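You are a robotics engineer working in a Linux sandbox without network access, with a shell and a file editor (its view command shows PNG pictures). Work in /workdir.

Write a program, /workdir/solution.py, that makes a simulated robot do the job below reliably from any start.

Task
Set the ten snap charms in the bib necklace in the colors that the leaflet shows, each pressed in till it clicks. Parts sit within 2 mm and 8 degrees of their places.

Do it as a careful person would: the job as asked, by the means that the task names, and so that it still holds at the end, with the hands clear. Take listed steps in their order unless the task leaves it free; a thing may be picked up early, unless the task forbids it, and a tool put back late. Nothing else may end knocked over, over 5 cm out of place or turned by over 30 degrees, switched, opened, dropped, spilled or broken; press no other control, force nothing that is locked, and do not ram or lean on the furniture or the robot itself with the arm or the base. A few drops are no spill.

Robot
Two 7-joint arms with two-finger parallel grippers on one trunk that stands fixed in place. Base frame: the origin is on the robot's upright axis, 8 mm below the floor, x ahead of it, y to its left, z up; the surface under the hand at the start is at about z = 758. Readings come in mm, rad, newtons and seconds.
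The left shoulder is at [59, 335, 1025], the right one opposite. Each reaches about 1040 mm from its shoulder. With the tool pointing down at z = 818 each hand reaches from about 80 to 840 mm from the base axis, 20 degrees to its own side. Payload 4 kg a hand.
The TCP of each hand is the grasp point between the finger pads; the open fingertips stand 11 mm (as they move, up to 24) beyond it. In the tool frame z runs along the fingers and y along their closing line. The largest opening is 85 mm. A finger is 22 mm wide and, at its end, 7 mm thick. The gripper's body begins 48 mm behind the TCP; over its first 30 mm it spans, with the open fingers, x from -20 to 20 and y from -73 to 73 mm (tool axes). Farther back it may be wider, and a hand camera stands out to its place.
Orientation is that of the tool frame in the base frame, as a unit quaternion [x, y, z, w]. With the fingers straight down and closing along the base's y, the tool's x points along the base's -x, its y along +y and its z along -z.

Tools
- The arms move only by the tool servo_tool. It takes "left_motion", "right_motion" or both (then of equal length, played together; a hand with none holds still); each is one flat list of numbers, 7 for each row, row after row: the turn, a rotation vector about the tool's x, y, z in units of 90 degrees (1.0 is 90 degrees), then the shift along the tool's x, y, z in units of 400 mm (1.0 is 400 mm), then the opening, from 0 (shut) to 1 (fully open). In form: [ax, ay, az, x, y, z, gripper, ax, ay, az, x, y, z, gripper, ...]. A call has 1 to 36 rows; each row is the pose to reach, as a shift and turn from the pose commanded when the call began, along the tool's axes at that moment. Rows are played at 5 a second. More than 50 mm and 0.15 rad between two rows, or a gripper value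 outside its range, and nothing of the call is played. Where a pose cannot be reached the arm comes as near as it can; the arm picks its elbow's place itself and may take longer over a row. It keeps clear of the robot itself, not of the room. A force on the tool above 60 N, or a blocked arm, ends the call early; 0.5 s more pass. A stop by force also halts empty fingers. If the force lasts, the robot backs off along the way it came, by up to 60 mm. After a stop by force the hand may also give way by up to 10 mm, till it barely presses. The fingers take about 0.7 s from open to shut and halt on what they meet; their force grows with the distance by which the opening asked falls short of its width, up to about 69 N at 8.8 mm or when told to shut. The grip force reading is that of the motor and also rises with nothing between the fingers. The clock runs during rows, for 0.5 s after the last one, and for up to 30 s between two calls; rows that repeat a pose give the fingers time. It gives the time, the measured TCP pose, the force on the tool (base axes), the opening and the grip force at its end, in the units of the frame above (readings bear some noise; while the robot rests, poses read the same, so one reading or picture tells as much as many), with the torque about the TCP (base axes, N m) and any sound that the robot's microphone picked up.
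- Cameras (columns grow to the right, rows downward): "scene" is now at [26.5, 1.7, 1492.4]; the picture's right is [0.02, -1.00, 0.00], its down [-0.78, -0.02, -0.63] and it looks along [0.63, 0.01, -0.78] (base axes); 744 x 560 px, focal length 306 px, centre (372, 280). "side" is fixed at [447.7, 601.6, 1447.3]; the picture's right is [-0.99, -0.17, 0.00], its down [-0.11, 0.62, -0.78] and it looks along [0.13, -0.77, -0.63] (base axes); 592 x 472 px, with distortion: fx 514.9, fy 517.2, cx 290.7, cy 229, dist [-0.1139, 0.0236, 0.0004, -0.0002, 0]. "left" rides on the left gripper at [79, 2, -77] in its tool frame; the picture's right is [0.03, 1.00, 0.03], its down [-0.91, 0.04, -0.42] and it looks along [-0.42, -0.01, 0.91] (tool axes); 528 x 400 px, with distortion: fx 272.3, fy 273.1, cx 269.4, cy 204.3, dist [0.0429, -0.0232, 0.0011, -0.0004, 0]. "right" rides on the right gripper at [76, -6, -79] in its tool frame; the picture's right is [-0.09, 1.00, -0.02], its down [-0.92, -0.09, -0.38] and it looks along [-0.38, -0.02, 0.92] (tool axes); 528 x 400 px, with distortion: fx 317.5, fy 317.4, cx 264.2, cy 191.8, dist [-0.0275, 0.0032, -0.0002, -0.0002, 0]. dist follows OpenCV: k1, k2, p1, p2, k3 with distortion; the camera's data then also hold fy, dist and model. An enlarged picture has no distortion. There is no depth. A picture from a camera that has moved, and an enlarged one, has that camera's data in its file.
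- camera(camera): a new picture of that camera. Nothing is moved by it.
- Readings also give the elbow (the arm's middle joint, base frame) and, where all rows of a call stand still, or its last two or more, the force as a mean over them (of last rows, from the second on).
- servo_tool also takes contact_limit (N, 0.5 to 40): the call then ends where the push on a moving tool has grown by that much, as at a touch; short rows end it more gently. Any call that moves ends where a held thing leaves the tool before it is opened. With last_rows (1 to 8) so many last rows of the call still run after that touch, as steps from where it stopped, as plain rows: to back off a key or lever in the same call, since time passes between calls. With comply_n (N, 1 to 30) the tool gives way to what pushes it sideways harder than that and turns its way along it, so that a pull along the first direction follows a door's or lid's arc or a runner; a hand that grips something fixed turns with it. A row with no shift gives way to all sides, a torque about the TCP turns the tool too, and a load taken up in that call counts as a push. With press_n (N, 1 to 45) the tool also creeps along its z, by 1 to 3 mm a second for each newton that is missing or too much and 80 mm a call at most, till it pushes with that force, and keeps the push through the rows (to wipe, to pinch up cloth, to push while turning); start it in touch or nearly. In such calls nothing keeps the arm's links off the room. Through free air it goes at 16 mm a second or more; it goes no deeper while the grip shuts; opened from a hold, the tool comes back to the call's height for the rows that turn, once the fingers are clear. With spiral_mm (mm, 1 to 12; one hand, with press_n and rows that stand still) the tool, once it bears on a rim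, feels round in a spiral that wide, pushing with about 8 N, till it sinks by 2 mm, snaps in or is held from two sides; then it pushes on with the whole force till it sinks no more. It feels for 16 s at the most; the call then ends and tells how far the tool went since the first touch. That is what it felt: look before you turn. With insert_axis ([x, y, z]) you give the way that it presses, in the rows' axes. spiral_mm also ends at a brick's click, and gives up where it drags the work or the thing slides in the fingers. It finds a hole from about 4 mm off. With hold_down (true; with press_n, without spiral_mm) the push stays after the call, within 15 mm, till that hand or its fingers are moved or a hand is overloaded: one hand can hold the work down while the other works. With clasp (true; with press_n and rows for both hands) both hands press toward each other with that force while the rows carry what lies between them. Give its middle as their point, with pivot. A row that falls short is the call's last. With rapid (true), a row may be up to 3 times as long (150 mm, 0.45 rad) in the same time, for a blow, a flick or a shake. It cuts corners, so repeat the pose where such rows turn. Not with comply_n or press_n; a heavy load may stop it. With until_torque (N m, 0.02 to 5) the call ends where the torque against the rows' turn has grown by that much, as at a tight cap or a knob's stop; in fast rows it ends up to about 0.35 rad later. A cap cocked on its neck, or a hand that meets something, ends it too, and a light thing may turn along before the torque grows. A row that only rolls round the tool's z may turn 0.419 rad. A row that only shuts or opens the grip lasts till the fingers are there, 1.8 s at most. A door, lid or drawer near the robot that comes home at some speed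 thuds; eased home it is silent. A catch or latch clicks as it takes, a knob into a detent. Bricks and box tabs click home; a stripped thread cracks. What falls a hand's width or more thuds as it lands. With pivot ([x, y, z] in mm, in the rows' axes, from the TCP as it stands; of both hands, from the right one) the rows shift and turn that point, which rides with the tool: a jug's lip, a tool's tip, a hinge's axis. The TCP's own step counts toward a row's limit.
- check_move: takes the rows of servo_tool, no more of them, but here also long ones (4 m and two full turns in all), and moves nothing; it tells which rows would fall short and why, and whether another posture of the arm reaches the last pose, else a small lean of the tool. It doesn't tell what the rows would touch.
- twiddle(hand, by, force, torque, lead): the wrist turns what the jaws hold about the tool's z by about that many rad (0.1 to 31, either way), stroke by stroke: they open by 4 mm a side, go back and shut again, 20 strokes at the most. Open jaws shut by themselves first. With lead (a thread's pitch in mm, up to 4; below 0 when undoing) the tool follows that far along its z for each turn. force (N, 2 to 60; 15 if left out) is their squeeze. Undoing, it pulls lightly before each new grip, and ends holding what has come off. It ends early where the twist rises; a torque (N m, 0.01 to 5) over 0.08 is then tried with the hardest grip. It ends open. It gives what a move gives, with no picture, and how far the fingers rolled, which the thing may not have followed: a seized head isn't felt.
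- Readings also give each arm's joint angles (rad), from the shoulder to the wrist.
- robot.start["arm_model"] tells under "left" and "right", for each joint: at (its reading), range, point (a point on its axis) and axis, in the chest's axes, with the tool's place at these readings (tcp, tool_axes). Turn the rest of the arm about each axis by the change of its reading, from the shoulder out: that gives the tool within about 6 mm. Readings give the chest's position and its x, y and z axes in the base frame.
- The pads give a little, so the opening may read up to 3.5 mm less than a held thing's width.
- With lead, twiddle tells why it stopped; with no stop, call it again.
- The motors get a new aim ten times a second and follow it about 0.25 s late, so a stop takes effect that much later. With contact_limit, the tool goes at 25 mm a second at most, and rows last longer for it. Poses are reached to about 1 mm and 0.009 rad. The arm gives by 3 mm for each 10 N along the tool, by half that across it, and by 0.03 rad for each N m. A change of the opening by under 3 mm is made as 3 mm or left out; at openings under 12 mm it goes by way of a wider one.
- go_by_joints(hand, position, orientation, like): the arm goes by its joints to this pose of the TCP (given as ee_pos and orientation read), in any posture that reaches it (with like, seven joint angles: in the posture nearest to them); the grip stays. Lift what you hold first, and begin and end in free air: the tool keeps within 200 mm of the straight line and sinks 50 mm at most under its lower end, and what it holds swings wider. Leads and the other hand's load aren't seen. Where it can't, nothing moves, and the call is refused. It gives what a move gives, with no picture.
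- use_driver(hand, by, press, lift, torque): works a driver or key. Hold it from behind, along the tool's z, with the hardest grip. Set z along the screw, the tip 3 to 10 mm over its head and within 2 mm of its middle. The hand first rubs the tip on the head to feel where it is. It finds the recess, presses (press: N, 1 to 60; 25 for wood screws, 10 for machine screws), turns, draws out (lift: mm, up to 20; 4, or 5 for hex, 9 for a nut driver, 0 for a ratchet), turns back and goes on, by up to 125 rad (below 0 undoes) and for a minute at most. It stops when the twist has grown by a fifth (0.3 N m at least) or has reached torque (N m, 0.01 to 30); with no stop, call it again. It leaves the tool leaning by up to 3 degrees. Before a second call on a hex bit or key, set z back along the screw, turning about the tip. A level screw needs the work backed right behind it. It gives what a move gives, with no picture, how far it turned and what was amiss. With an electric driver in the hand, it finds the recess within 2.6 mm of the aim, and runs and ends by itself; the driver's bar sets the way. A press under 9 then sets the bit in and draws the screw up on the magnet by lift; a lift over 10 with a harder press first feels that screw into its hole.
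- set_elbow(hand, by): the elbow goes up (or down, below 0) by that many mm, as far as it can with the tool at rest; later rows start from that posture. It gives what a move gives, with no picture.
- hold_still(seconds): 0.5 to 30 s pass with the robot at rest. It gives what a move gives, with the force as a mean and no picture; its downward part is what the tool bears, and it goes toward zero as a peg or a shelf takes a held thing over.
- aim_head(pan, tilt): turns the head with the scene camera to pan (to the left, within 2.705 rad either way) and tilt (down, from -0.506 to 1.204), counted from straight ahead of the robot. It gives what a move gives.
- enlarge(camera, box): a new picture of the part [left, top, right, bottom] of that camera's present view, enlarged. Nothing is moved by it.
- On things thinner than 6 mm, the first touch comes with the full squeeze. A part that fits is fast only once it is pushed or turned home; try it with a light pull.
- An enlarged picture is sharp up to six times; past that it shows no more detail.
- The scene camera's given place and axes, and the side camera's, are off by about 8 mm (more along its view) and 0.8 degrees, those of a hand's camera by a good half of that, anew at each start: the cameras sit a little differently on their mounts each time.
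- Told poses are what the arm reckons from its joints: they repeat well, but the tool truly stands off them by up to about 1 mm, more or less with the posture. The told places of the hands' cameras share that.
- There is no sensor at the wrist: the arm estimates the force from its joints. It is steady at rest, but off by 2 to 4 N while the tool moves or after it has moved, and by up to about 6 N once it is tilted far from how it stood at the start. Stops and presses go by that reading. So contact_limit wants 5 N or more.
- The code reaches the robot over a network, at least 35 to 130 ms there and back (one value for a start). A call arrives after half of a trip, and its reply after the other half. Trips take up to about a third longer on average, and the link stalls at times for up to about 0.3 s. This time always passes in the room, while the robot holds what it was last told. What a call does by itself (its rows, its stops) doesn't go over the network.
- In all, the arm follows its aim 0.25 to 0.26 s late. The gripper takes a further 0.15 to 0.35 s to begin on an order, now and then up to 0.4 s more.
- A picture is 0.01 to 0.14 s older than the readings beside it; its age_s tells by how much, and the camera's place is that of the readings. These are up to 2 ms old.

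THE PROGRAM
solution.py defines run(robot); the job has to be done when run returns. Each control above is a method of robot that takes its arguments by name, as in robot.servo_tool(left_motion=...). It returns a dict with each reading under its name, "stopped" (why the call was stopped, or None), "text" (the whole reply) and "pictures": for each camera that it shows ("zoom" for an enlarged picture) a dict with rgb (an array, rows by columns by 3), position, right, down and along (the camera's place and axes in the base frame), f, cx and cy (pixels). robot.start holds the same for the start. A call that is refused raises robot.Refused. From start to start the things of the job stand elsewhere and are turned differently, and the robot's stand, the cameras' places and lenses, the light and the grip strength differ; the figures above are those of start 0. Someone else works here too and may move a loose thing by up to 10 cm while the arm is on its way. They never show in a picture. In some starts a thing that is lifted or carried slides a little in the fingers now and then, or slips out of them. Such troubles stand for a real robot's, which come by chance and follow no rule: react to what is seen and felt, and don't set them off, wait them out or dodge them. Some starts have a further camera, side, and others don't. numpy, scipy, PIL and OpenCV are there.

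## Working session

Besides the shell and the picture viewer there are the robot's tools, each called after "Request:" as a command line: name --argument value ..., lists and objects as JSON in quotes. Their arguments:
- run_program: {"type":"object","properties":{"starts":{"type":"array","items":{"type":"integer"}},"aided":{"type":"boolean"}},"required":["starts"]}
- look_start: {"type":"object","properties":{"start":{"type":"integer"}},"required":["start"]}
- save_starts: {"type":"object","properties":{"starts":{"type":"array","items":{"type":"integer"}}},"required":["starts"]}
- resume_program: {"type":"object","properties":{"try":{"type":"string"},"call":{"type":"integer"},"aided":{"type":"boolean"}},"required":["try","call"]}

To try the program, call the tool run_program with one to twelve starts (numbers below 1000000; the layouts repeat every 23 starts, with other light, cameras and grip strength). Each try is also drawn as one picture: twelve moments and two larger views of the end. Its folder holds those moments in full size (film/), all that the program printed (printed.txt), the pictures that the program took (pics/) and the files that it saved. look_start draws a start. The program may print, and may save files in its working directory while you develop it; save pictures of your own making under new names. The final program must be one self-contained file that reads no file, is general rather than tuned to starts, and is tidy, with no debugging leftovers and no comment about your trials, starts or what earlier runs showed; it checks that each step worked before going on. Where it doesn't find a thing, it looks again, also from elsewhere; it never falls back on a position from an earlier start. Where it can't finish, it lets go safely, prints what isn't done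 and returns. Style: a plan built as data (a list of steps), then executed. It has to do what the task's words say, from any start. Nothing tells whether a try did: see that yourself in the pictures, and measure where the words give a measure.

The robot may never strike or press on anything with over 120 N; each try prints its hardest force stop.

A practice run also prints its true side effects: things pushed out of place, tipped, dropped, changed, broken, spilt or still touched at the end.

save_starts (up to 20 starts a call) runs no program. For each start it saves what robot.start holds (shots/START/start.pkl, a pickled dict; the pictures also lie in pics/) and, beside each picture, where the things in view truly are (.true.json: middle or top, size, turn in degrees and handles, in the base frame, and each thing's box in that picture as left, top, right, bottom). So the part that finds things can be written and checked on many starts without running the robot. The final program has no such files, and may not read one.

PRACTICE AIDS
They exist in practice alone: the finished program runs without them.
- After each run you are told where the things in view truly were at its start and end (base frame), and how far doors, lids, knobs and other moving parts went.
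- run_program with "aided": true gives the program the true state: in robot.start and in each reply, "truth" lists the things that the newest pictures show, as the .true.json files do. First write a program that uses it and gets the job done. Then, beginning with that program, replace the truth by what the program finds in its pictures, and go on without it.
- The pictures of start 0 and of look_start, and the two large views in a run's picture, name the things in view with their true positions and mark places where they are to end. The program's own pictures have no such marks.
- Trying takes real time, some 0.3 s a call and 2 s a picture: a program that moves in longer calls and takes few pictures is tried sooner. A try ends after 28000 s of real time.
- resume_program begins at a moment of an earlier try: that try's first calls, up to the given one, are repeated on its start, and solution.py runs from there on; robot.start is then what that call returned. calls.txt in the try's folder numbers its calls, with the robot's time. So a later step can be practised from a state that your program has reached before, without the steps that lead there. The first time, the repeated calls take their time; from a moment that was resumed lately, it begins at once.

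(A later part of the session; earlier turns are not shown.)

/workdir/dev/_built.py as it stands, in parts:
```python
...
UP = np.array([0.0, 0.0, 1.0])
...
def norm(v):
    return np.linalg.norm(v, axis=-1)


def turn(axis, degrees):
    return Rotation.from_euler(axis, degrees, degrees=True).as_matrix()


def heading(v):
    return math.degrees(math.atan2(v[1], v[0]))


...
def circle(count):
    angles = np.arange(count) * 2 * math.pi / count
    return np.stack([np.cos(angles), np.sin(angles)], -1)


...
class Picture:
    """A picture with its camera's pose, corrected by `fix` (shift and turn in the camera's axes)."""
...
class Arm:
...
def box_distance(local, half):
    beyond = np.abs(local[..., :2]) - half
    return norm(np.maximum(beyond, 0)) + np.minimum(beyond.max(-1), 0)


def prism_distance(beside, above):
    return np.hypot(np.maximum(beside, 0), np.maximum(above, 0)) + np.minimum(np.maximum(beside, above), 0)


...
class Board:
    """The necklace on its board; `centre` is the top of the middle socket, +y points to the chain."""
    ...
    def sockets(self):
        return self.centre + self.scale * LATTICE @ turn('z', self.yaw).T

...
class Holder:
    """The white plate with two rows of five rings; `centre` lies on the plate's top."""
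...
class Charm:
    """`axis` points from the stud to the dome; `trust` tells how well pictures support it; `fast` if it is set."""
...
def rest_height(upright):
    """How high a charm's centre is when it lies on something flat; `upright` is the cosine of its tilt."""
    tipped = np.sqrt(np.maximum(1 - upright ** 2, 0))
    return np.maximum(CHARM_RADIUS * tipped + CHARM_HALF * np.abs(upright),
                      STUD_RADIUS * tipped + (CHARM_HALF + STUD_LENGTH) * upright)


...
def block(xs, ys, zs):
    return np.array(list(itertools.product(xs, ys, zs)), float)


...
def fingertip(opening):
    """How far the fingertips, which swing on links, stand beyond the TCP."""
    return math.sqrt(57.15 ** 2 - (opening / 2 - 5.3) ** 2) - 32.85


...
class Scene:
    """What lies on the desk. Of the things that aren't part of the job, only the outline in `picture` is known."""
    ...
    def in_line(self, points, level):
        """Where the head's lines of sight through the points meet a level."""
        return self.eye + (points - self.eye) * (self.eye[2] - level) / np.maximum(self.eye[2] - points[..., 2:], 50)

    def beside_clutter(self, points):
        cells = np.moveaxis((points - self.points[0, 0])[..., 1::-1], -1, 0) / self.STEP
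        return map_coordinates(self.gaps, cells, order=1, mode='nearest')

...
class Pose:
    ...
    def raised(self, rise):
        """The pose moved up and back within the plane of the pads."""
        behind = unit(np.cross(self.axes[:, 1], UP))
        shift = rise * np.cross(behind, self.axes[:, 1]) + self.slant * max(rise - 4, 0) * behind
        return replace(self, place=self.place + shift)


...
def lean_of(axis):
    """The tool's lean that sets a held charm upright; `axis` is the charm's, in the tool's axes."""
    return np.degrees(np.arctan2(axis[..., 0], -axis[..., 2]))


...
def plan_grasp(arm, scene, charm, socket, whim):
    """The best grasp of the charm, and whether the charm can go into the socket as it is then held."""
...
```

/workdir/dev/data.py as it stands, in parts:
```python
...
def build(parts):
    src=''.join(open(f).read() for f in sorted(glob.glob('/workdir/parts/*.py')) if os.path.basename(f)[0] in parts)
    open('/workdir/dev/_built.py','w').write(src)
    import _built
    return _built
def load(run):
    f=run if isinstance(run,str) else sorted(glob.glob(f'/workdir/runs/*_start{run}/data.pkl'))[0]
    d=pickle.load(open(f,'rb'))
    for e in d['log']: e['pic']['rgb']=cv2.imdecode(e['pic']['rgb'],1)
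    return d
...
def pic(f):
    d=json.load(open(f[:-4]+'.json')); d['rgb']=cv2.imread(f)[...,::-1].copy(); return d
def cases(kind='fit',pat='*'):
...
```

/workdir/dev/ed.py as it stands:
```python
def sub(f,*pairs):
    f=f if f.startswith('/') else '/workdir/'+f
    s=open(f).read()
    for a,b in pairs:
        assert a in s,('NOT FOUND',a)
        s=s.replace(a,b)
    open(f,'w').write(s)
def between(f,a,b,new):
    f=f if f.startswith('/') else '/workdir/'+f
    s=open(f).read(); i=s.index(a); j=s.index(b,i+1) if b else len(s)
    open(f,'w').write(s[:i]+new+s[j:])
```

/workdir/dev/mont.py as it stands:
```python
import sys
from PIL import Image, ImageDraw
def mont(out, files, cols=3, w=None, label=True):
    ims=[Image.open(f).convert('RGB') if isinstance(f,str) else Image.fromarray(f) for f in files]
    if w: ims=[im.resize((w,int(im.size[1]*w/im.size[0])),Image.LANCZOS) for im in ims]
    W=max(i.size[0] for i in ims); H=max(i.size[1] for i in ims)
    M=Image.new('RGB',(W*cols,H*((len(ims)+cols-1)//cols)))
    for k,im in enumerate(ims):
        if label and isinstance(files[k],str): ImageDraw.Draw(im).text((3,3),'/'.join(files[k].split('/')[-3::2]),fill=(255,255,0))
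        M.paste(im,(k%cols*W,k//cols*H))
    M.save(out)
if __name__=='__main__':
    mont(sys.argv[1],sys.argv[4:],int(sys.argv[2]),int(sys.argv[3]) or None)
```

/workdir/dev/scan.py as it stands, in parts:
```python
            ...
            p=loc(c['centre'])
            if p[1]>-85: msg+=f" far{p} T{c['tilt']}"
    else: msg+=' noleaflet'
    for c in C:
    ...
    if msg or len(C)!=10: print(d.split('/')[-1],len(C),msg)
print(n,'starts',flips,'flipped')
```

View /workdir/view/a.png

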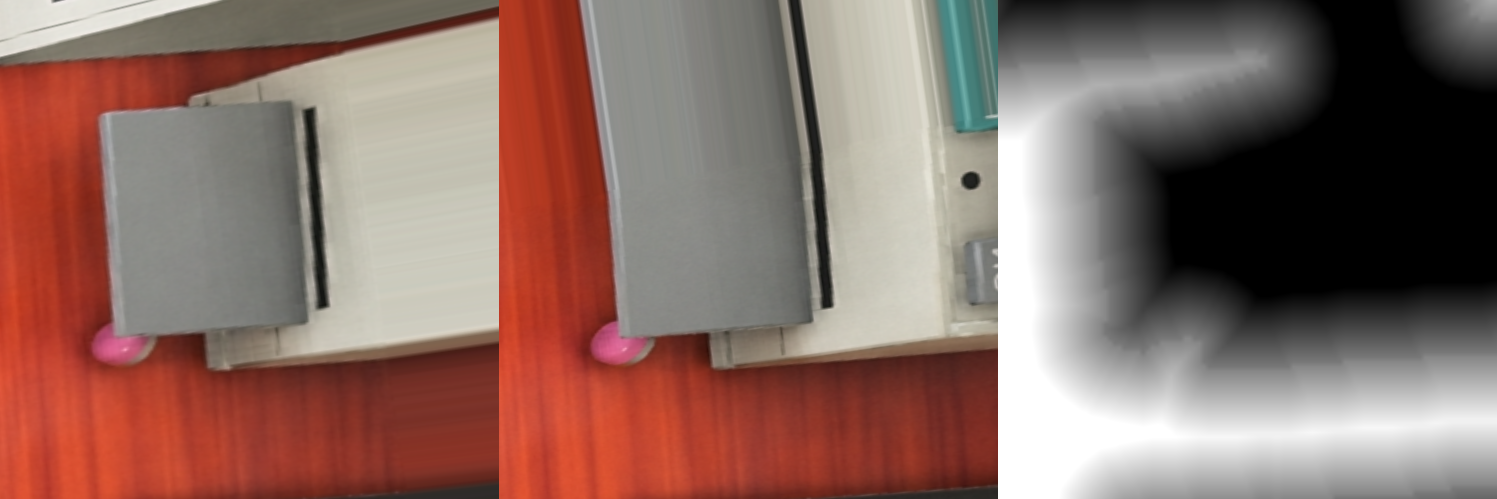

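```bash
cd /workdir && cat > dev/t_tray2.py <<'E'
import os; os.environ['OMP_NUM_THREADS']=os.environ['OPENBLAS_NUM_THREADS']='1'
import sys; sys.path.insert(0,'/workdir/dev')
from data import *
from multiprocessing import Pool
S=build('0abcde'); np.set_printoptions(precision=1,suppress=True)
c=[c for c in cases('spot','033_start1002') if c['n']>=400][0]
b=S.Board(**c['board']); h=S.Holder(**c['holder']); P=lambda f:S.Picture(pic(f),c['fix'],c['gains'])
sc=S.Scene(P(c['wide']),c['wood'],b,h)
class R: start=pickle.load(open('shots/1002/start.pkl','rb'))
T=S.turn('z',-4); mid=np.array([761.5,-193,b.desk+43])
def dobs(Q):
    l=(Q-mid)@T
    return np.minimum(S.prism_distance(S.box_distance(l,np.array([39,45])),np.abs(l[...,2])-1.5),S.prism_distance(S.box_distance(l-[119,0,0],np.array([80,56])),l[...,2]-45))
def dense(o):
    y,z=o/2,S.fingertip(o); L=np.linspace
    one=np.vstack([S.block(L(-11,11,7),(y,y+3.5,y+7),z-np.arange(0,38,2.5)),S.block(L(-7.5,7.5,5),[y+13.5],z-np.arange(6,36,2.5)),S.block(L(-15,15,7),L(y+10,y+29,5),z-np.arange(42,70,2.5))])
    return np.vstack([one,one*[1,-1,1]])
def one(seed):
    rng=np.random.default_rng(seed); arms=[S.Arm(R,s) for s in('left','right')]
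    while True:
        p=mid+T@[rng.uniform(-60,25),rng.uniform(-45,70),0]; tilt=rng.choice([31,31,90,90,180]); ax=S.turn('z',rng.uniform(0,360))@S.turn('y',tilt)@S.UP
        p[2]=b.desk+b.scale*S.rest_height(ax[2]); e=S.box_distance((p-mid)@T,np.array([39,45]))
        if -8<e<16 and sc.beside_clutter(sc.in_line(p[None],b.desk))[0]>0: break
    ch=S.Charm('pink',p,ax); log=''
    for k in range(10):
        whim=lambda n:rng.random(n)*min(k,3)
        a=min(arms,key=lambda a:S.plan_grasp(a,sc,ch,b.sockets[3],whim)[0].cost+whim(1)[0])
        g,d=S.plan_grasp(a,sc,ch,b.sockets[3],whim); F=dense(g.opening)@g.axes.T
        cl=np.array([dobs(g.raised(r).place+F).min() for r in range(35,-1,-1)])
        log+=' %s%.0f/%.0f/%.1f:%.0f'%(a.side[0],S.lean_of(S.UP@g.axes),S.heading(np.cross(S.UP,g.axes[:,1])),g.slant,g.cost)
        if cl.min()>-0.3: break
        r=35-int(np.argmax(cl<=-0.3)); log+='@%d'%r
        a.missed.append(g.raised(r))
    else: k=10
    return k,f'{((p-mid)@T)[:2]} T{tilt} az {S.heading(ax):.0f}'+log
if __name__=='__main__':
    Rr=Pool(2).map(one,range(int(sys.argv[1])),1)
    for k,l in Rr:
        if k and len(sys.argv)>2: print(k,l)
    print(np.bincount([k for k,_ in Rr]))
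E
time python dev/t_tray2.py 60 v
```

```text
3 [ 9.1 60. ] T31 az -142 l52/-33/0.6:14@31 r-38/136/0.0:15@35 r46/-44/0.6:15@26 l20/-102/1.2:19
10 [-33.5   3.7] T31 az -62 l46/-28/1.2:11@25 r46/-28/1.2:12@25 r-38/132/0.0:14@35 r46/-28/1.2:15@25 l52/-18/1.2:16@23 r30/12/0.6:16@34 l46/-59/1.2:18@34 r-44/132/0.0:18@35 l52/-18/1.2:20@23 r46/22/0.6:19@35
4 [-37.8 -10.7] T90 az 33 r22/21/0.6:19@34 l46/-39/1.2:20@25 r46/-39/1.2:21@25 r-44/131/0.0:23@35 l30/1/1.2:24
5 [-45.2  55.2] T31 az -35 l22/-28/0.0:6@32 r22/-26/0.0:7@32 r-22/139/0.0:10@30 l22/-28/0.0:12@32 r22/-34/0.0:11@30 l46/-65/0.0:12
10 [ 8.4 47.9] T90 az 103 l52/-64/0.6:16@30 r-38/125/0.0:17@35 r46/-45/1.2:19@28 r46/-45/1.2:22@28 l-44/103/0.0:20@35 l52/-64/0.6:21@30 l-44/103/0.0:23@35 r-32/125/0.0:22@35 l52/-54/0.6:25@33 r-32/125/0.0:27@35
10 [-32.   33.2] T90 az 19 r22/5/0.6:17@32 l30/4/0.6:19@30 l46/-56/0.6:20@27 r-32/125/0.0:20@35 r38/-45/0.6:21@26 r30/19/1.2:23@21 l30/4/0.6:24@30 r-38/125/0.0:24@35 l38/-56/0.6:24@29 r46/-45/0.6:25@23
10 [-6.9 58.2] T90 az 81 l52/-74/0.0:16@31 r-38/116/0.0:18@35 r38/-64/0.0:19@35 r52/-14/1.2:21@31 l52/-14/1.2:20@31 l38/-64/0.0:21@35 r-32/116/0.0:22@35 r38/-64/0.0:24@35 l46/-14/0.6:24@35 r57/-14/1.2:24@32
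10 [-38.1 -23.8] T90 az 70 l46/-20/1.2:18@19 r46/-20/1.2:19@19 l46/-30/1.2:23@24 l57/-80/1.2:25@35 r46/-20/1.2:23@19 r38/-20/1.2:27@14 r22/30/0.6:27@34 l38/-20/1.2:28@14 r-44/130/0.0:28@35 r38/-80/0.0:29@35
10 [ 0.9 60.3] T90 az -50 r22/-50/0.6:17@24 l22/-44/0.0:19@34 r22/-50/0.6:21@24 r-32/130/0.0:21@32 l22/-50/0.6:23@24 r57/-14/1.2:25@30 r22/-50/0.6:26@24 r-11/130/0.0:26@34 l57/-14/1.2:27@31 l22/-50/0.6:27@24
10 [-31.3  21.2] T180 az -89 r46/-6/0.6:19@27 l46/-17/0.6:19@30 r-32/134/0.0:20@35 r46/-56/1.2:21@26 l46/3/1.2:24@7 l46/-67/1.2:22@26 r-38/134/0.0:24@35 r46/-6/0.6:23@27 r52/-56/1.2:25@25 l46/-67/1.2:27@26
10 [-49.1  12.4] T90 az 10 r22/10/0.0:13@34 l30/-8/0.0:17@30 r22/10/0.0:17@34 r-32/124/0.0:20@35 l38/-58/0.6:20@33 r38/-66/1.2:20@27 r22/10/0.0:22@34 l22/-8/0.0:22@32 l-38/-170/0.0:20@29 l46/-58/0.6:24@31
10 [-38.  -23.4] T90 az -119 l46/-30/1.2:18@24 r46/-30/1.2:19@24 l46/-30/1.2:23@24 r46/50/0.0:22@35 r46/-30/1.2:23@24 r-38/-119/0.0:26@35 l52/-30/1.2:27@23 r-44/130/0.0:26@35 r52/30/0.0:27@35 r46/-30/1.2:27@24
10 [13.5 53.4] T31 az 94 l57/-69/0.6:12@18 r52/-45/0.6:15@32 r-44/135/0.0:16@35 l53/-61/0.6:18@20 r-44/125/0.0:19@35 r52/-35/1.2:20@29 l57/-69/0.6:21@18 l57/-23/1.2:22@35 r-1/72/0.0:21@31 l57/-23/1.2:26@35
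10 [-54.6  29.4] T90 az -95 r46/45/0.6:14@25 r22/-65/0.6:17@32 l22/-57/0.0:18@35 r-11/125/0.0:18@35 r46/45/0.6:19@25 l30/-7/0.0:18@29 r30/-5/0.0:18@29 l22/-67/0.6:21@32 r22/-65/0.6:20@32 r-11/125/0.0:22@35
10 [-1.1 48.8] T31 az 16 l46/-34/1.2:14@31 r46/-15/1.2:15@34 r-32/135/0.0:15@35 l46/-14/1.2:19@35 r30/-55/0.6:18@34 r-32/135/0.0:19@35 r46/-15/1.2:20@34 l46/-64/0.6:20@30 r30/-55/0.6:22@34 r52/-15/1.2:23@34
10 [ -7.2 -42.5] T31 az -45 l52/-19/1.2:21@35 r52/-22/1.2:22@35 l52/-19/1.2:26@35 r46/-22/1.2:28@35 l52/-19/1.2:31@35 r52/-22/1.2:31@35 l52/-19/1.2:34@35 r52/-22/1.2:37@35 l52/-19/1.2:37@35 r0/-12/1.2:37@34
10 [-41.7  -0.6] T90 az 154 r38/-26/1.2:8@19 l38/-26/1.2:8@19 r-32/154/0.0:10@35 r38/-26/1.2:12@19 l38/-26/1.2:12@19 r-32/154/0.0:13@35 r38/-26/1.2:16@19 l38/-26/1.2:16@19 r22/12/0.6:16@32 r-32/154/0.0:17@35
10 [-26.1  37.5] T180 az 30 r46/5/1.2:19@21 r-32/135/0.0:20@35 r46/-45/0.6:20@25 l46/-26/0.6:19@27 r46/5/1.2:23@21 l52/-76/0.6:23@23 l46/-26/0.6:24@27 r-38/135/0.0:25@35 r52/-45/0.6:25@23 l46/-26/0.6:27@27
10 [-33.6  37.6] T31 az -79 l21/-54/0.6:8@30 r21/-52/0.6:9@30 r-31/119/0.0:10@35 l38/-16/0.6:11@29 r38/-5/1.2:12@13 l22/-62/1.2:12@19 l57/-84/0.6:15@25 r-31/119/0.0:14@35 r21/-52/0.6:14@30 l46/-16/0.6:16@27
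10 [-36.2   8. ] T180 az -172 r46/-17/0.6:19@26 l46/-48/1.2:20@28 l46/2/0.6:22@24 r-44/133/0.0:20@35 r46/-27/0.6:23@29 r-38/133/0.0:25@35 l52/-48/1.2:24@26 l46/12/0.6:26@27 r46/33/0.6:24@34 r46/-67/1.2:28@31
10 [-19.9  42.5] T31 az -142 l46/-25/1.2:11@25 r38/-35/1.2:12@27 r47/13/1.2:13@34 r-32/135/0.0:13@35 l46/-25/1.2:16@25 l52/-75/0.6:16@29 r38/-35/1.2:16@27 r-38/125/0.0:19@35 r47/13/1.2:17@34 r46/-35/1.2:20@24
6 [-41.6  46.7] T31 az 37 l21/12/0.0:6@34 r21/13/0.6:7@28 l21/12/0.0:10@34 r30/-34/0.0:12@31 r-38/136/0.0:12@27 r21/13/0.6:13@28 l38/-46/0.0:11
10 [-4.5 53.1] T31 az 73 l46/-54/0.6:13@30 r-38/136/0.0:14@35 r46/-24/1.2:15@32 l52/-4/1.2:17@34 l46/-54/0.6:18@30 r30/-64/0.6:18@32 r-38/136/0.0:18@35 r46/-14/1.2:18@33 l10/35/0.0:21@24 r21/52/0.6:21@35
10 [-31.9   1.6] T90 az -178 r46/2/1.2:10@24 l46/2/1.2:11@24 l-38/-178/0.0:13@35 r46/2/1.2:14@24 l52/2/1.2:15@23 l-38/-178/0.0:16@35 r57/-38/1.2:17@28 r46/2/1.2:18@24 l38/-38/1.2:18@30 l46/2/1.2:19@24
10 [-46.3 -45. ] T31 az 132 r46/-43/0.6:5@29 l52/-43/0.6:5@28 r52/-43/0.6:9@28 l46/-43/0.6:12@29 r-32/130/0.0:11@35 r52/-50/0.6:13@29 r-1/97/0.0:15@32 l52/-50/0.6:15@29 r-32/130/0.0:16@35 r46/-43/0.6:17@29
10 [-45.6  18.7] T31 az -178 r46/4/0.6:3@22 l52/2/0.0:5@33 r38/-4/0.0:7@34 r-32/134/0.0:10@35 l-32/-163/0.0:9@35 l46/2/0.0:9@33 l46/-58/1.2:11@27 r46/-56/1.2:12@27 l46/2/0.0:13@33 r46/-4/0.0:12@32
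10 [19.2 45.8] T31 az 4 l57/-44/1.2:19@27 r57/-46/1.2:20@27 r-44/124/0.0:22@35 r57/-46/1.2:25@27 l57/-44/1.2:24@27 l57/-64/0.6:28@30 r-44/124/0.0:27@35 r52/-56/0.6:29@32 r-44/124/0.0:30@35 l52/-44/1.2:32@27
10 [12.4 56.8] T180 az 12 l52/-33/0.6:21@31 r52/-35/0.6:23@31 r-38/135/0.0:24@35 l52/-43/0.6:27@25 r52/-35/0.6:27@31 r-38/125/0.0:28@34 l52/-33/0.6:30@31 r52/-35/0.6:31@31 r-38/135/0.0:33@35 l52/-33/0.6:34@31
10 [-49.  -42.6] T90 az 142 l46/-38/0.6:9@26 r46/-38/0.6:9@26 r-38/142/0.0:12@35 r46/-38/0.6:13@26 l52/-38/0.6:14@26 r-38/142/0.0:16@35 r46/-38/0.6:17@26 l46/-38/0.6:17@26 l52/-38/0.6:22@26 r-38/142/0.0:20@35
10 [-40.    4.3] T31 az -147 r46/25/0.6:7@33 l38/-18/1.2:10@15 r46/-17/0.6:11@28 r-44/133/0.0:13@35 l38/-18/1.2:14@15 l52/-58/1.2:15@30 r46/-17/0.6:15@28 r30/25/0.6:17@34 r46/-67/1.2:17@35 l38/-18/1.2:18@15
10 [ -2.4 -40.4] T90 az 18 r52/-12/1.2:33@33 l52/-19/1.2:34@35 l52/-19/1.2:39@35 r52/-12/1.2:39@33 l52/-19/1.2:44@35 r22/18/0.0:41@35 r52/-12/1.2:44@33 r22/18/0.0:45@35 l52/-19/1.2:47@35 r52/-12/1.2:46@33
10 [-46.4  20.8] T90 az 116 l46/-64/1.2:8@27 r46/-64/1.2:9@27 r-32/116/0.0:10@35 l38/-64/1.2:13@27 r38/-64/1.2:13@27 r-32/116/0.0:14@35 l46/-64/1.2:16@27 r46/-64/1.2:17@27 r-32/116/0.0:18@35 r12/-26/0.0:20@35
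4 [-39.   47.6] T90 az -69 r22/-54/0.0:16@31 l22/-36/0.0:17@34 r-11/111/0.0:17@35 r46/16/0.6:19@29 r22/-69/0.6:20
10 [-18.9  45.7] T31 az -43 l38/-37/0.6:9@34 r-38/136/0.0:10@35 r22/-45/1.2:10@29 r46/-5/1.2:14@28 l38/-37/0.6:13@34 r-32/136/0.0:14@35 l46/5/1.2:16@29 r22/-44/1.2:16@29 l57/-75/0.6:18@25 r52/-5/1.2:18@27
10 [-31.3   7.7] T180 az -19 r46/-17/0.6:19@29 l46/-38/1.2:19@27 r-38/133/0.0:21@35 r46/-7/0.6:24@27 l46/-18/1.2:23@21 r-32/133/0.0:26@35 l46/12/1.2:27@23 r46/-67/1.2:26@33 l46/-38/1.2:28@27 r46/-17/0.6:27@29
10 [-44.6   0.8] T90 az 145 r38/-35/1.2:8@21 l38/-35/1.2:8@21 r-38/145/0.0:9@35 l38/-35/1.2:13@21 r38/-35/1.2:12@21 r-38/145/0.0:13@35 r38/-35/1.2:16@21 l38/-35/1.2:16@21 r-38/145/0.0:17@35 r57/3/0.0:18@35
10 [-32.9   6.8] T31 az -7 l38/-15/1.2:9@22 r38/-7/1.2:10@17 r46/-7/1.2:14@9 r-38/133/0.0:15@35 l46/-15/1.2:14@24 l52/-58/1.2:17@33 r46/-7/1.2:17@9 r46/-57/1.2:17@34 r-32/133/0.0:19@35 l46/-15/1.2:18@24
5 [-53.7  39.6] T90 az -119 r38/36/0.0:11@35 l46/23/0.0:14@33 r46/46/0.0:16@35 l-38/-157/0.0:16@33 r-32/136/0.0:19@32 r38/-24/0.0:19
10 [-10.8  46. ] T31 az 54 r-32/135/0.0:13@35 l46/-35/1.2:13@29 r46/-35/1.2:14@29 r38/-35/1.2:19@30 l38/-55/0.6:18@35 r-32/125/0.0:19@35 r52/15/1.2:19@35 l52/-15/1.2:19@30 r11/32/0.0:21@35 r-44/125/0.0:22@35
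10 [-31.2  24.2] T90 az 40 r-32/134/0.0:18@35 l46/-47/0.6:19@32 r46/-46/0.6:19@32 r22/4/0.6:21@32 l30/3/1.2:23@18 r-32/134/0.0:23@35 l46/-47/0.6:23@32 r38/-36/0.6:24@35 r22/14/1.2:25@17 l46/-37/0.6:27@35
10 [21.1 43.3] T90 az -62 l52/-62/0.6:25@27 r52/-56/0.6:27@30 r-44/124/0.0:27@35 r-38/124/0.0:31@35 l52/-62/0.6:30@27 r52/-56/0.6:31@30 l52/-62/0.6:34@27 r52/-56/0.6:36@30 l52/-62/0.6:38@27 r-44/124/0.0:34@35
10 [-43.5   8.7] T180 az 16 r46/-7/0.0:19@29 r-38/123/0.0:20@35 l46/-28/0.6:19@24 r46/-57/1.2:21@26 l57/-78/1.2:22@32 l52/-28/0.6:25@23 r-32/133/0.0:24@35 r46/-7/0.0:25@29 r46/-67/1.2:25@31 r46/43/0.6:25@32
10 [ -4.6 -40. ] T90 az -58 r52/-12/1.2:32@33 l52/-19/1.2:34@35 r52/-12/1.2:36@33 l52/-19/1.2:37@35 r12/-32/1.2:42@35 r52/-12/1.2:43@33 l52/-29/1.2:42@35 r12/-32/1.2:46@35 l52/-19/1.2:46@35 r52/-12/1.2:45@33
10 [-16.6  44.6] T90 az -73 r22/-55/0.6:18@35 l22/-45/0.6:19@35 r-11/115/0.0:20@35 r22/-45/0.6:22@35 l22/-45/0.6:23@35 l46/-5/1.2:22@27 r46/-5/1.2:22@27 l-44/107/0.0:23@35 r-11/107/0.0:25@35 r22/-55/0.6:26@35
10 [-17.6  46.4] T90 az 20 r22/-5/1.2:21@24 l46/-55/0.6:21@32 r-38/135/0.0:22@35 r46/-55/0.6:22@32 l46/5/1.2:22@27 l46/-65/0.6:26@29 r22/-5/1.2:26@24 l22/-15/1.2:27@26 r-38/135/0.0:26@35 r52/25/1.2:26@32
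9 [ 3.1 41.7] T90 az 37 l46/-45/1.2:24@31 r-38/125/0.0:25@35 r52/-35/1.2:25@35 r-38/125/0.0:29@35 r46/-35/1.2:29@34 l46/-45/1.2:29@31 r46/-45/1.2:33@31 l57/-35/1.2:33@35 r-38/125/0.0:34@35 l57/-85/1.2:35
10 [-4.5 54.3] T90 az -148 r52/-4/1.2:16@35 l52/-4/1.2:17@35 r52/-4/1.2:21@35 l52/-54/0.6:22@28 l52/-4/1.2:21@35 r-32/136/0.0:22@35 r46/-54/0.6:23@29 r30/32/0.0:25@35 l46/-54/0.6:25@29 r38/-44/0.6:26@32
10 [ -4.3 -43.4] T31 az -81 l52/-19/1.2:25@35 r52/-12/1.2:26@35 l52/-19/1.2:30@35 r52/-22/1.2:31@35 r52/-12/1.2:35@35 l52/-19/1.2:35@35 r52/-12/1.2:38@35 l52/-19/1.2:39@35 r0/-12/1.2:40@35 l52/-19/1.2:43@35
7 [ 6.9 50.9] T180 az -10 l52/-34/1.2:22@28 r46/-45/0.6:22@31 r-38/135/0.0:23@35 r46/-25/1.2:26@34 l52/-34/1.2:26@28 r-32/135/0.0:27@35 r46/-25/1.2:30@34 l52/-84/0.6:30
10 [-50.5  17. ] T31 az -106 r-32/114/0.0:10@35 r38/-6/0.0:11@29 l38/-68/0.6:11@35 l38/-8/0.0:11@31 l30/-8/0.0:15@33 r38/-66/0.6:12@34 r38/44/0.0:14@35 r-38/114/0.0:15@35 r38/-6/0.0:15@29 l21/-76/0.6:15@24
7 [-44.1  43.9] T90 az 91 l38/-66/0.0:12@33 r38/-64/0.0:13@33 r-32/126/0.0:13@32 l-44/91/0.0:15@35 l46/-56/0.0:16@30 r46/-54/0.0:17@28 r-32/116/0.0:17@34 r38/-4/0.6:18
10 [-51.1  31.6] T31 az -65 l21/-44/0.0:5@31 r21/-42/0.0:6@30 l52/-67/0.0:11@35 r-32/123/0.0:9@35 l21/-44/0.0:12@31 r21/-42/0.0:10@30 r38/15/0.0:12@33 l46/3/0.0:13@28 l21/-44/0.0:15@31 r52/-65/0.0:12@35
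10 [-41.1  14.6] T90 az -152 r46/14/1.2:11@14 l38/-8/0.6:12@26 r38/28/1.2:16@24 l52/2/0.6:17@24 l52/-48/1.2:20@26 l46/12/0.6:20@28 r38/28/1.2:19@24 r-38/124/0.0:21@35 r46/-56/1.2:19@29 r12/-6/0.0:22@35
7 [10.7 55.1] T31 az 83 l46/-43/0.6:14@31 r46/-45/0.6:15@30 r-38/125/0.0:15@35 l57/-33/1.2:19@28 r-44/125/0.0:20@35 r52/-45/0.6:20@31 r-0/70/0.0:21@34 l57/-83/0.6:21
10 [  1.7 -43.1] T180 az -99 l52/-9/1.2:36@35 r52/-12/1.2:37@35 r46/-12/1.2:42@35 l52/-9/1.2:41@35 l52/-9/1.2:46@35 r46/-2/1.2:46@35 r52/-2/1.2:49@35 l52/-9/1.2:49@35 r46/-12/1.2:55@35 l46/-9/1.2:54@35
10 [12.9 41.4] T180 az -82 l52/-44/0.6:25@35 r52/-46/1.2:26@29 r-38/134/0.0:27@35 l52/-54/0.6:30@35 r52/-46/1.2:31@29 r-44/124/0.0:31@35 r-32/134/0.0:35@35 l52/-64/0.6:34@31 r46/-46/0.6:35@35 r-38/124/0.0:38@35
4 [-33.7  56.2] T180 az 75 r46/17/0.6:19@31 l46/-15/0.0:19@35 r46/-33/0.0:20@31 r-38/137/0.0:22@30 l52/-75/0.0:23
10 [-10.  50.] T90 az 136 l38/-44/0.6:10@35 r38/-44/0.6:11@35 r-32/136/0.0:11@35 l38/-44/0.6:15@35 l52/-4/1.2:19@31 r-32/136/0.0:15@35 r38/-44/0.6:15@35 r52/-4/1.2:17@31 l38/-44/0.6:19@35 l57/-84/0.6:19@20
[ 2  0  0  1  3  2  1  3  0  1 47]
real	5m51.330s
user	11m8.397s
sys	0m13.799s
```

```bash
cd /workdir && python - <<'E'
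import sys; sys.path.insert(0,'dev')
from ed import *
sub('dev/scan.py',("""            if p[1]>-85: msg+=f" far{p} T{c['tilt']}"
    else: msg+=' noleaflet'""","""            l=np.abs(p-[-228,-57])-[45,39]; e=np.linalg.norm(np.maximum(l,0))+min(l.max(),0); PP.append(p)
            if e<45: msg+=f" tray {e:.0f} {p} T{c['tilt']}\""""),("n=0; flips=0;","n=0; flips=0; PP=[];"),("if a and b and lo==0","if 0"),
("print(n,'starts',flips,'flipped')","""print(n,'starts',flips,'flipped',len(PP)/10,'with leaflet')
import cv2
im=np.full((450,800,3),255,np.uint8); q=lambda x,y:(int(x+650),int(50-y))
cv2.rectangle(im,q(-273,-96),q(-183,-18),(0,0,255))
for p in PP: cv2.circle(im,q(*p),3,(0,0,0),-1)
cv2.imwrite('/workdir/view/a.png',im)"""))
E
python dev/scan.py
```

```text
5 10  tray 37 [-297. -124.] T0
11 10  tray 44 [-314. -111.] T0
18 10  flip[11. 26.]
34 10  tray 44 [-314. -111.] T0
41 10  flip[14. 23.]
1002 10  tray -0 [-273.  -54.] T90
1016 10  flip[12. 49.]
2006 10  tray 37 [-297. -124.] T0
63 starts 19 flipped 22.0 with leaflet
```

View /workdir/view/a.png

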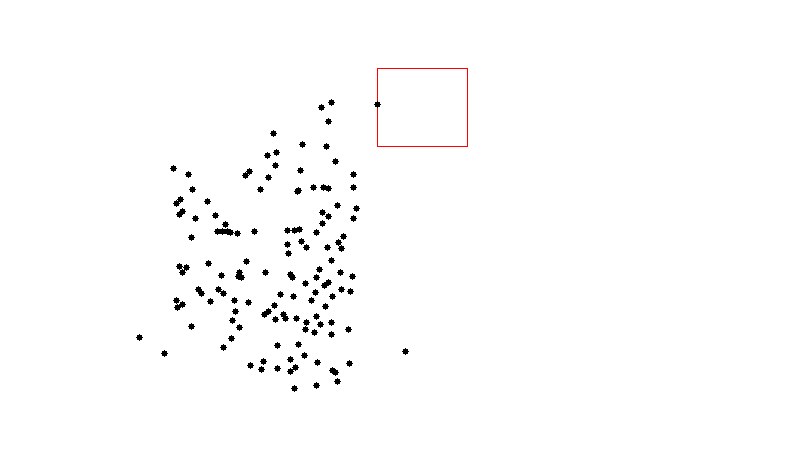

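```bash
cd /workdir && grep -n "UNFIT =" parts/*.py; grep -n "in_line\|\.eye\b\|\.gaps\|\.seen\b\|slant\|intrusion" parts/*.py | cut -c1-170; sed -n '/^def leaning/,/^$/p' parts/*.py; sed -n '/^class Arm/,$p' parts/a_core.py
```

```text
parts/a_core.py:14:UNFIT = 40.0  # the cost from which a pose is ruled out
parts/a_core.py:178:        turned = np.tile(np.eye(3), (len(joints), 1, 1))
parts/a_core.py:196:            inverse = effect @ np.linalg.inv(jacobian @ effect + 0.003 * np.eye(6))
parts/a_core.py:219:        self.eye, eye_axes = (place - self.place) @ self.axes, self.axes.T @ axes
parts/a_core.py:220:        self.camera = Camera(robot, side, lambda: (self.place + self.axes @ self.eye, self.axes @ eye_axes))
parts/e_plans.py:39:        self.eye, self.desk = picture.place, board.desk
parts/e_plans.py:44:        rgb, self.seen = picture.sample(self.points, blur(picture.rgb, 0.7))
parts/e_plans.py:51:                foreign &= thing.beside(self.in_line(self.points, level)) > 4
parts/e_plans.py:55:        self.gaps = self.STEP * (cv2.distanceTransform(1 - large, cv2.DIST_L2, 5)
parts/e_plans.py:62:    def in_line(self, points, level):
parts/e_plans.py:64:        return self.eye + (points - self.eye) * (self.eye[2] - level) / np.maximum(self.eye[2] - points[..., 2:], 50)
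parts/e_plans.py:68:        return map_coordinates(self.gaps, cells, order=1, mode='nearest')
parts/e_plans.py:81:    def intrusion(self, points):
parts/e_plans.py:85:                            -0.7 * self.beside_clutter(self.in_line(points, self.desk)))
parts/e_plans.py:91:        return nearness + self.intrusion(points) / (1 + room)
parts/e_plans.py:95:        points = self.points[::15, ::15][self.seen[::15, ::15]]
parts/e_plans.py:105:    """`slant` tells how far the hand draws back for each mm that it rises from here."""
parts/e_plans.py:110:    slant: float = 0.0
parts/e_plans.py:115:        shift = rise * np.cross(behind, self.axes[:, 1]) + self.slant * max(rise - 4, 0) * behind
parts/e_plans.py:159:        return option.slant + scene.crowding(posed(fingers(pose.opening), places, pose.axes[None]), 1.3).max()
parts/e_plans.py:161:    return min((replace(pose, slant=slant) for slant in (0.0, 0.6, 1.2)), key=risk)
parts/e_plans.py:262:    return point - turns @ (arm.eye + distance * turn('y', -below) @ UP)
parts/e_plans.py:270:    sights = unit(places + turns @ arm.eye - point)
parts/e_plans.py:273:             + scene.intrusion(posed(HAND_BODY, places, turns)) / 4 + (np.maximum(8 - hidden, 0) / 4) ** 2
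parts/f_job.py:30:        self.tried, self.close_looks, self.slant = [], [], 0.0
parts/f_job.py:57:        self.slant = pose.slant
parts/f_job.py:69:        self.move(Pose(self.arm.place, self.arm.axes, self.arm.opening, slant=self.slant).raised(35))
parts/f_job.py:345:        self.travel(replace(self.plan_seat(self.held), slant=1.1).raised(45))
def leaning(yaw, lean, roll=0.0):
    """Tool axes: fingers down, tipped toward `yaw` by `lean`, camera uppermost before the roll."""
    return turn('z', yaw) @ turn('y', -lean) @ np.diag([1.0, -1.0, -1.0]) @ turn('z', roll)

def leanings(arm, point, yaws, leans, rolls=(0,)):
    return np.array([leaning(arm.bearing(point) + yaw, lean, roll) for yaw, lean, roll in block(yaws, leans, rolls)])

class Arm:
    def __init__(self, robot, side):
        self.robot, self.side = robot, side
        self.model = Kinematics(robot.start, side)
        self.shoulder = self.model.points[1]
        self.clicked, self.missed = False, []
        self.read(robot.start)
        self.opening = min(self.width, 85.0)
        place, axes = Picture(robot.start['pictures'][side], np.zeros(6)).told
        self.eye, eye_axes = (place - self.place) @ self.axes, self.axes.T @ axes
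        self.camera = Camera(robot, side, lambda: (self.place + self.axes @ self.eye, self.axes @ eye_axes))
        outward = np.sign(self.shoulder[1])
        self.rest = self.shoulder + [290.0, 90.0 * outward, 30.0], leaning(17 * outward, 10)

    def read(self, reply):
        self.place = np.array(reply[self.side + '_ee_pos'])
        self.axes = Rotation.from_quat(reply[self.side + '_orientation']).as_matrix()
        self.width = reply[self.side + '_grip_width']
        self.force = np.array(reply.get(self.side + '_mean force', reply[self.side + '_ft_force']))
        self.joints = np.array(reply[self.side + '_joint angles'])
        self.stopped = reply.get('stopped')
        self.clicked |= any(word in str(reply.get('heard')) for word in ('snap', 'click'))

    def bearing(self, point):
        return heading(point - self.shoulder)

    def play(self, shift, spin=np.zeros(3), step=45.0, wait=1, **options):
        """Shifts and turns the commanded pose in its own axes, then holds it for `wait` rows."""
        count = min(36 - wait, max(1, math.ceil(norm(shift) / step), math.ceil(norm(spin) / 0.14)))
        shares = [k / count for k in range(1, count + 1)] + [1.0] * wait
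        rows = [float(v) for share in shares
                for v in (*(share * spin / (math.pi / 2)), *(share * shift / 400), self.opening / 85)]
        self.read(self.robot.servo_tool(**{self.side + '_motion': rows}, **options))

    def move(self, place, axes, **options):
        """Goes straight toward the pose, reckoned from where the tool is, so that earlier errors drop out."""
        self.play((place - self.place) @ self.axes, Rotation.from_matrix(self.axes.T @ axes).as_rotvec(), **options)

    def grip(self, opening):
        self.opening = opening
        self.play(np.zeros(3), wait=5)

    def holds(self):
        return self.width > self.opening + 0.9

    def is_at(self, place, axes, within):
        twist = Rotation.from_matrix(self.axes.T @ axes).magnitude()
        return norm(place - self.place) < within and twist < max(0.015, within / 100)

    def relax(self):
        """Goes by the joints, through free air, to the pose of rest and into an easy posture.

        A wrist that has flipped over swings too wide for one such move: it is brought round by stages.
        """
        place, axes = self.rest
        (easy,), _ = self.model.solve(place[None], axes[None])
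        for stages in (1, 3, 6):
            if self.is_at(place, axes, 30) and np.abs(easy - self.joints).max() < 0.6:
                return
            postures = np.linspace(self.joints, easy, stages + 1)[1:]
            places, turns, _, _ = self.model.forward(postures)
            if places[:, 2].min() > place[2] - 100 and places[:, 0].max() < place[0] + 350:
                with contextlib.suppress(self.robot.Refused):
                    for stop, turned, posture in zip(places, Rotation.from_matrix(turns).as_quat(), postures):
                        self.read(self.robot.go_by_joints(hand=self.side, position=stop.tolist(),
                                                          orientation=turned.tolist(), like=posture.tolist()))
        self.move(place, self.axes)
```

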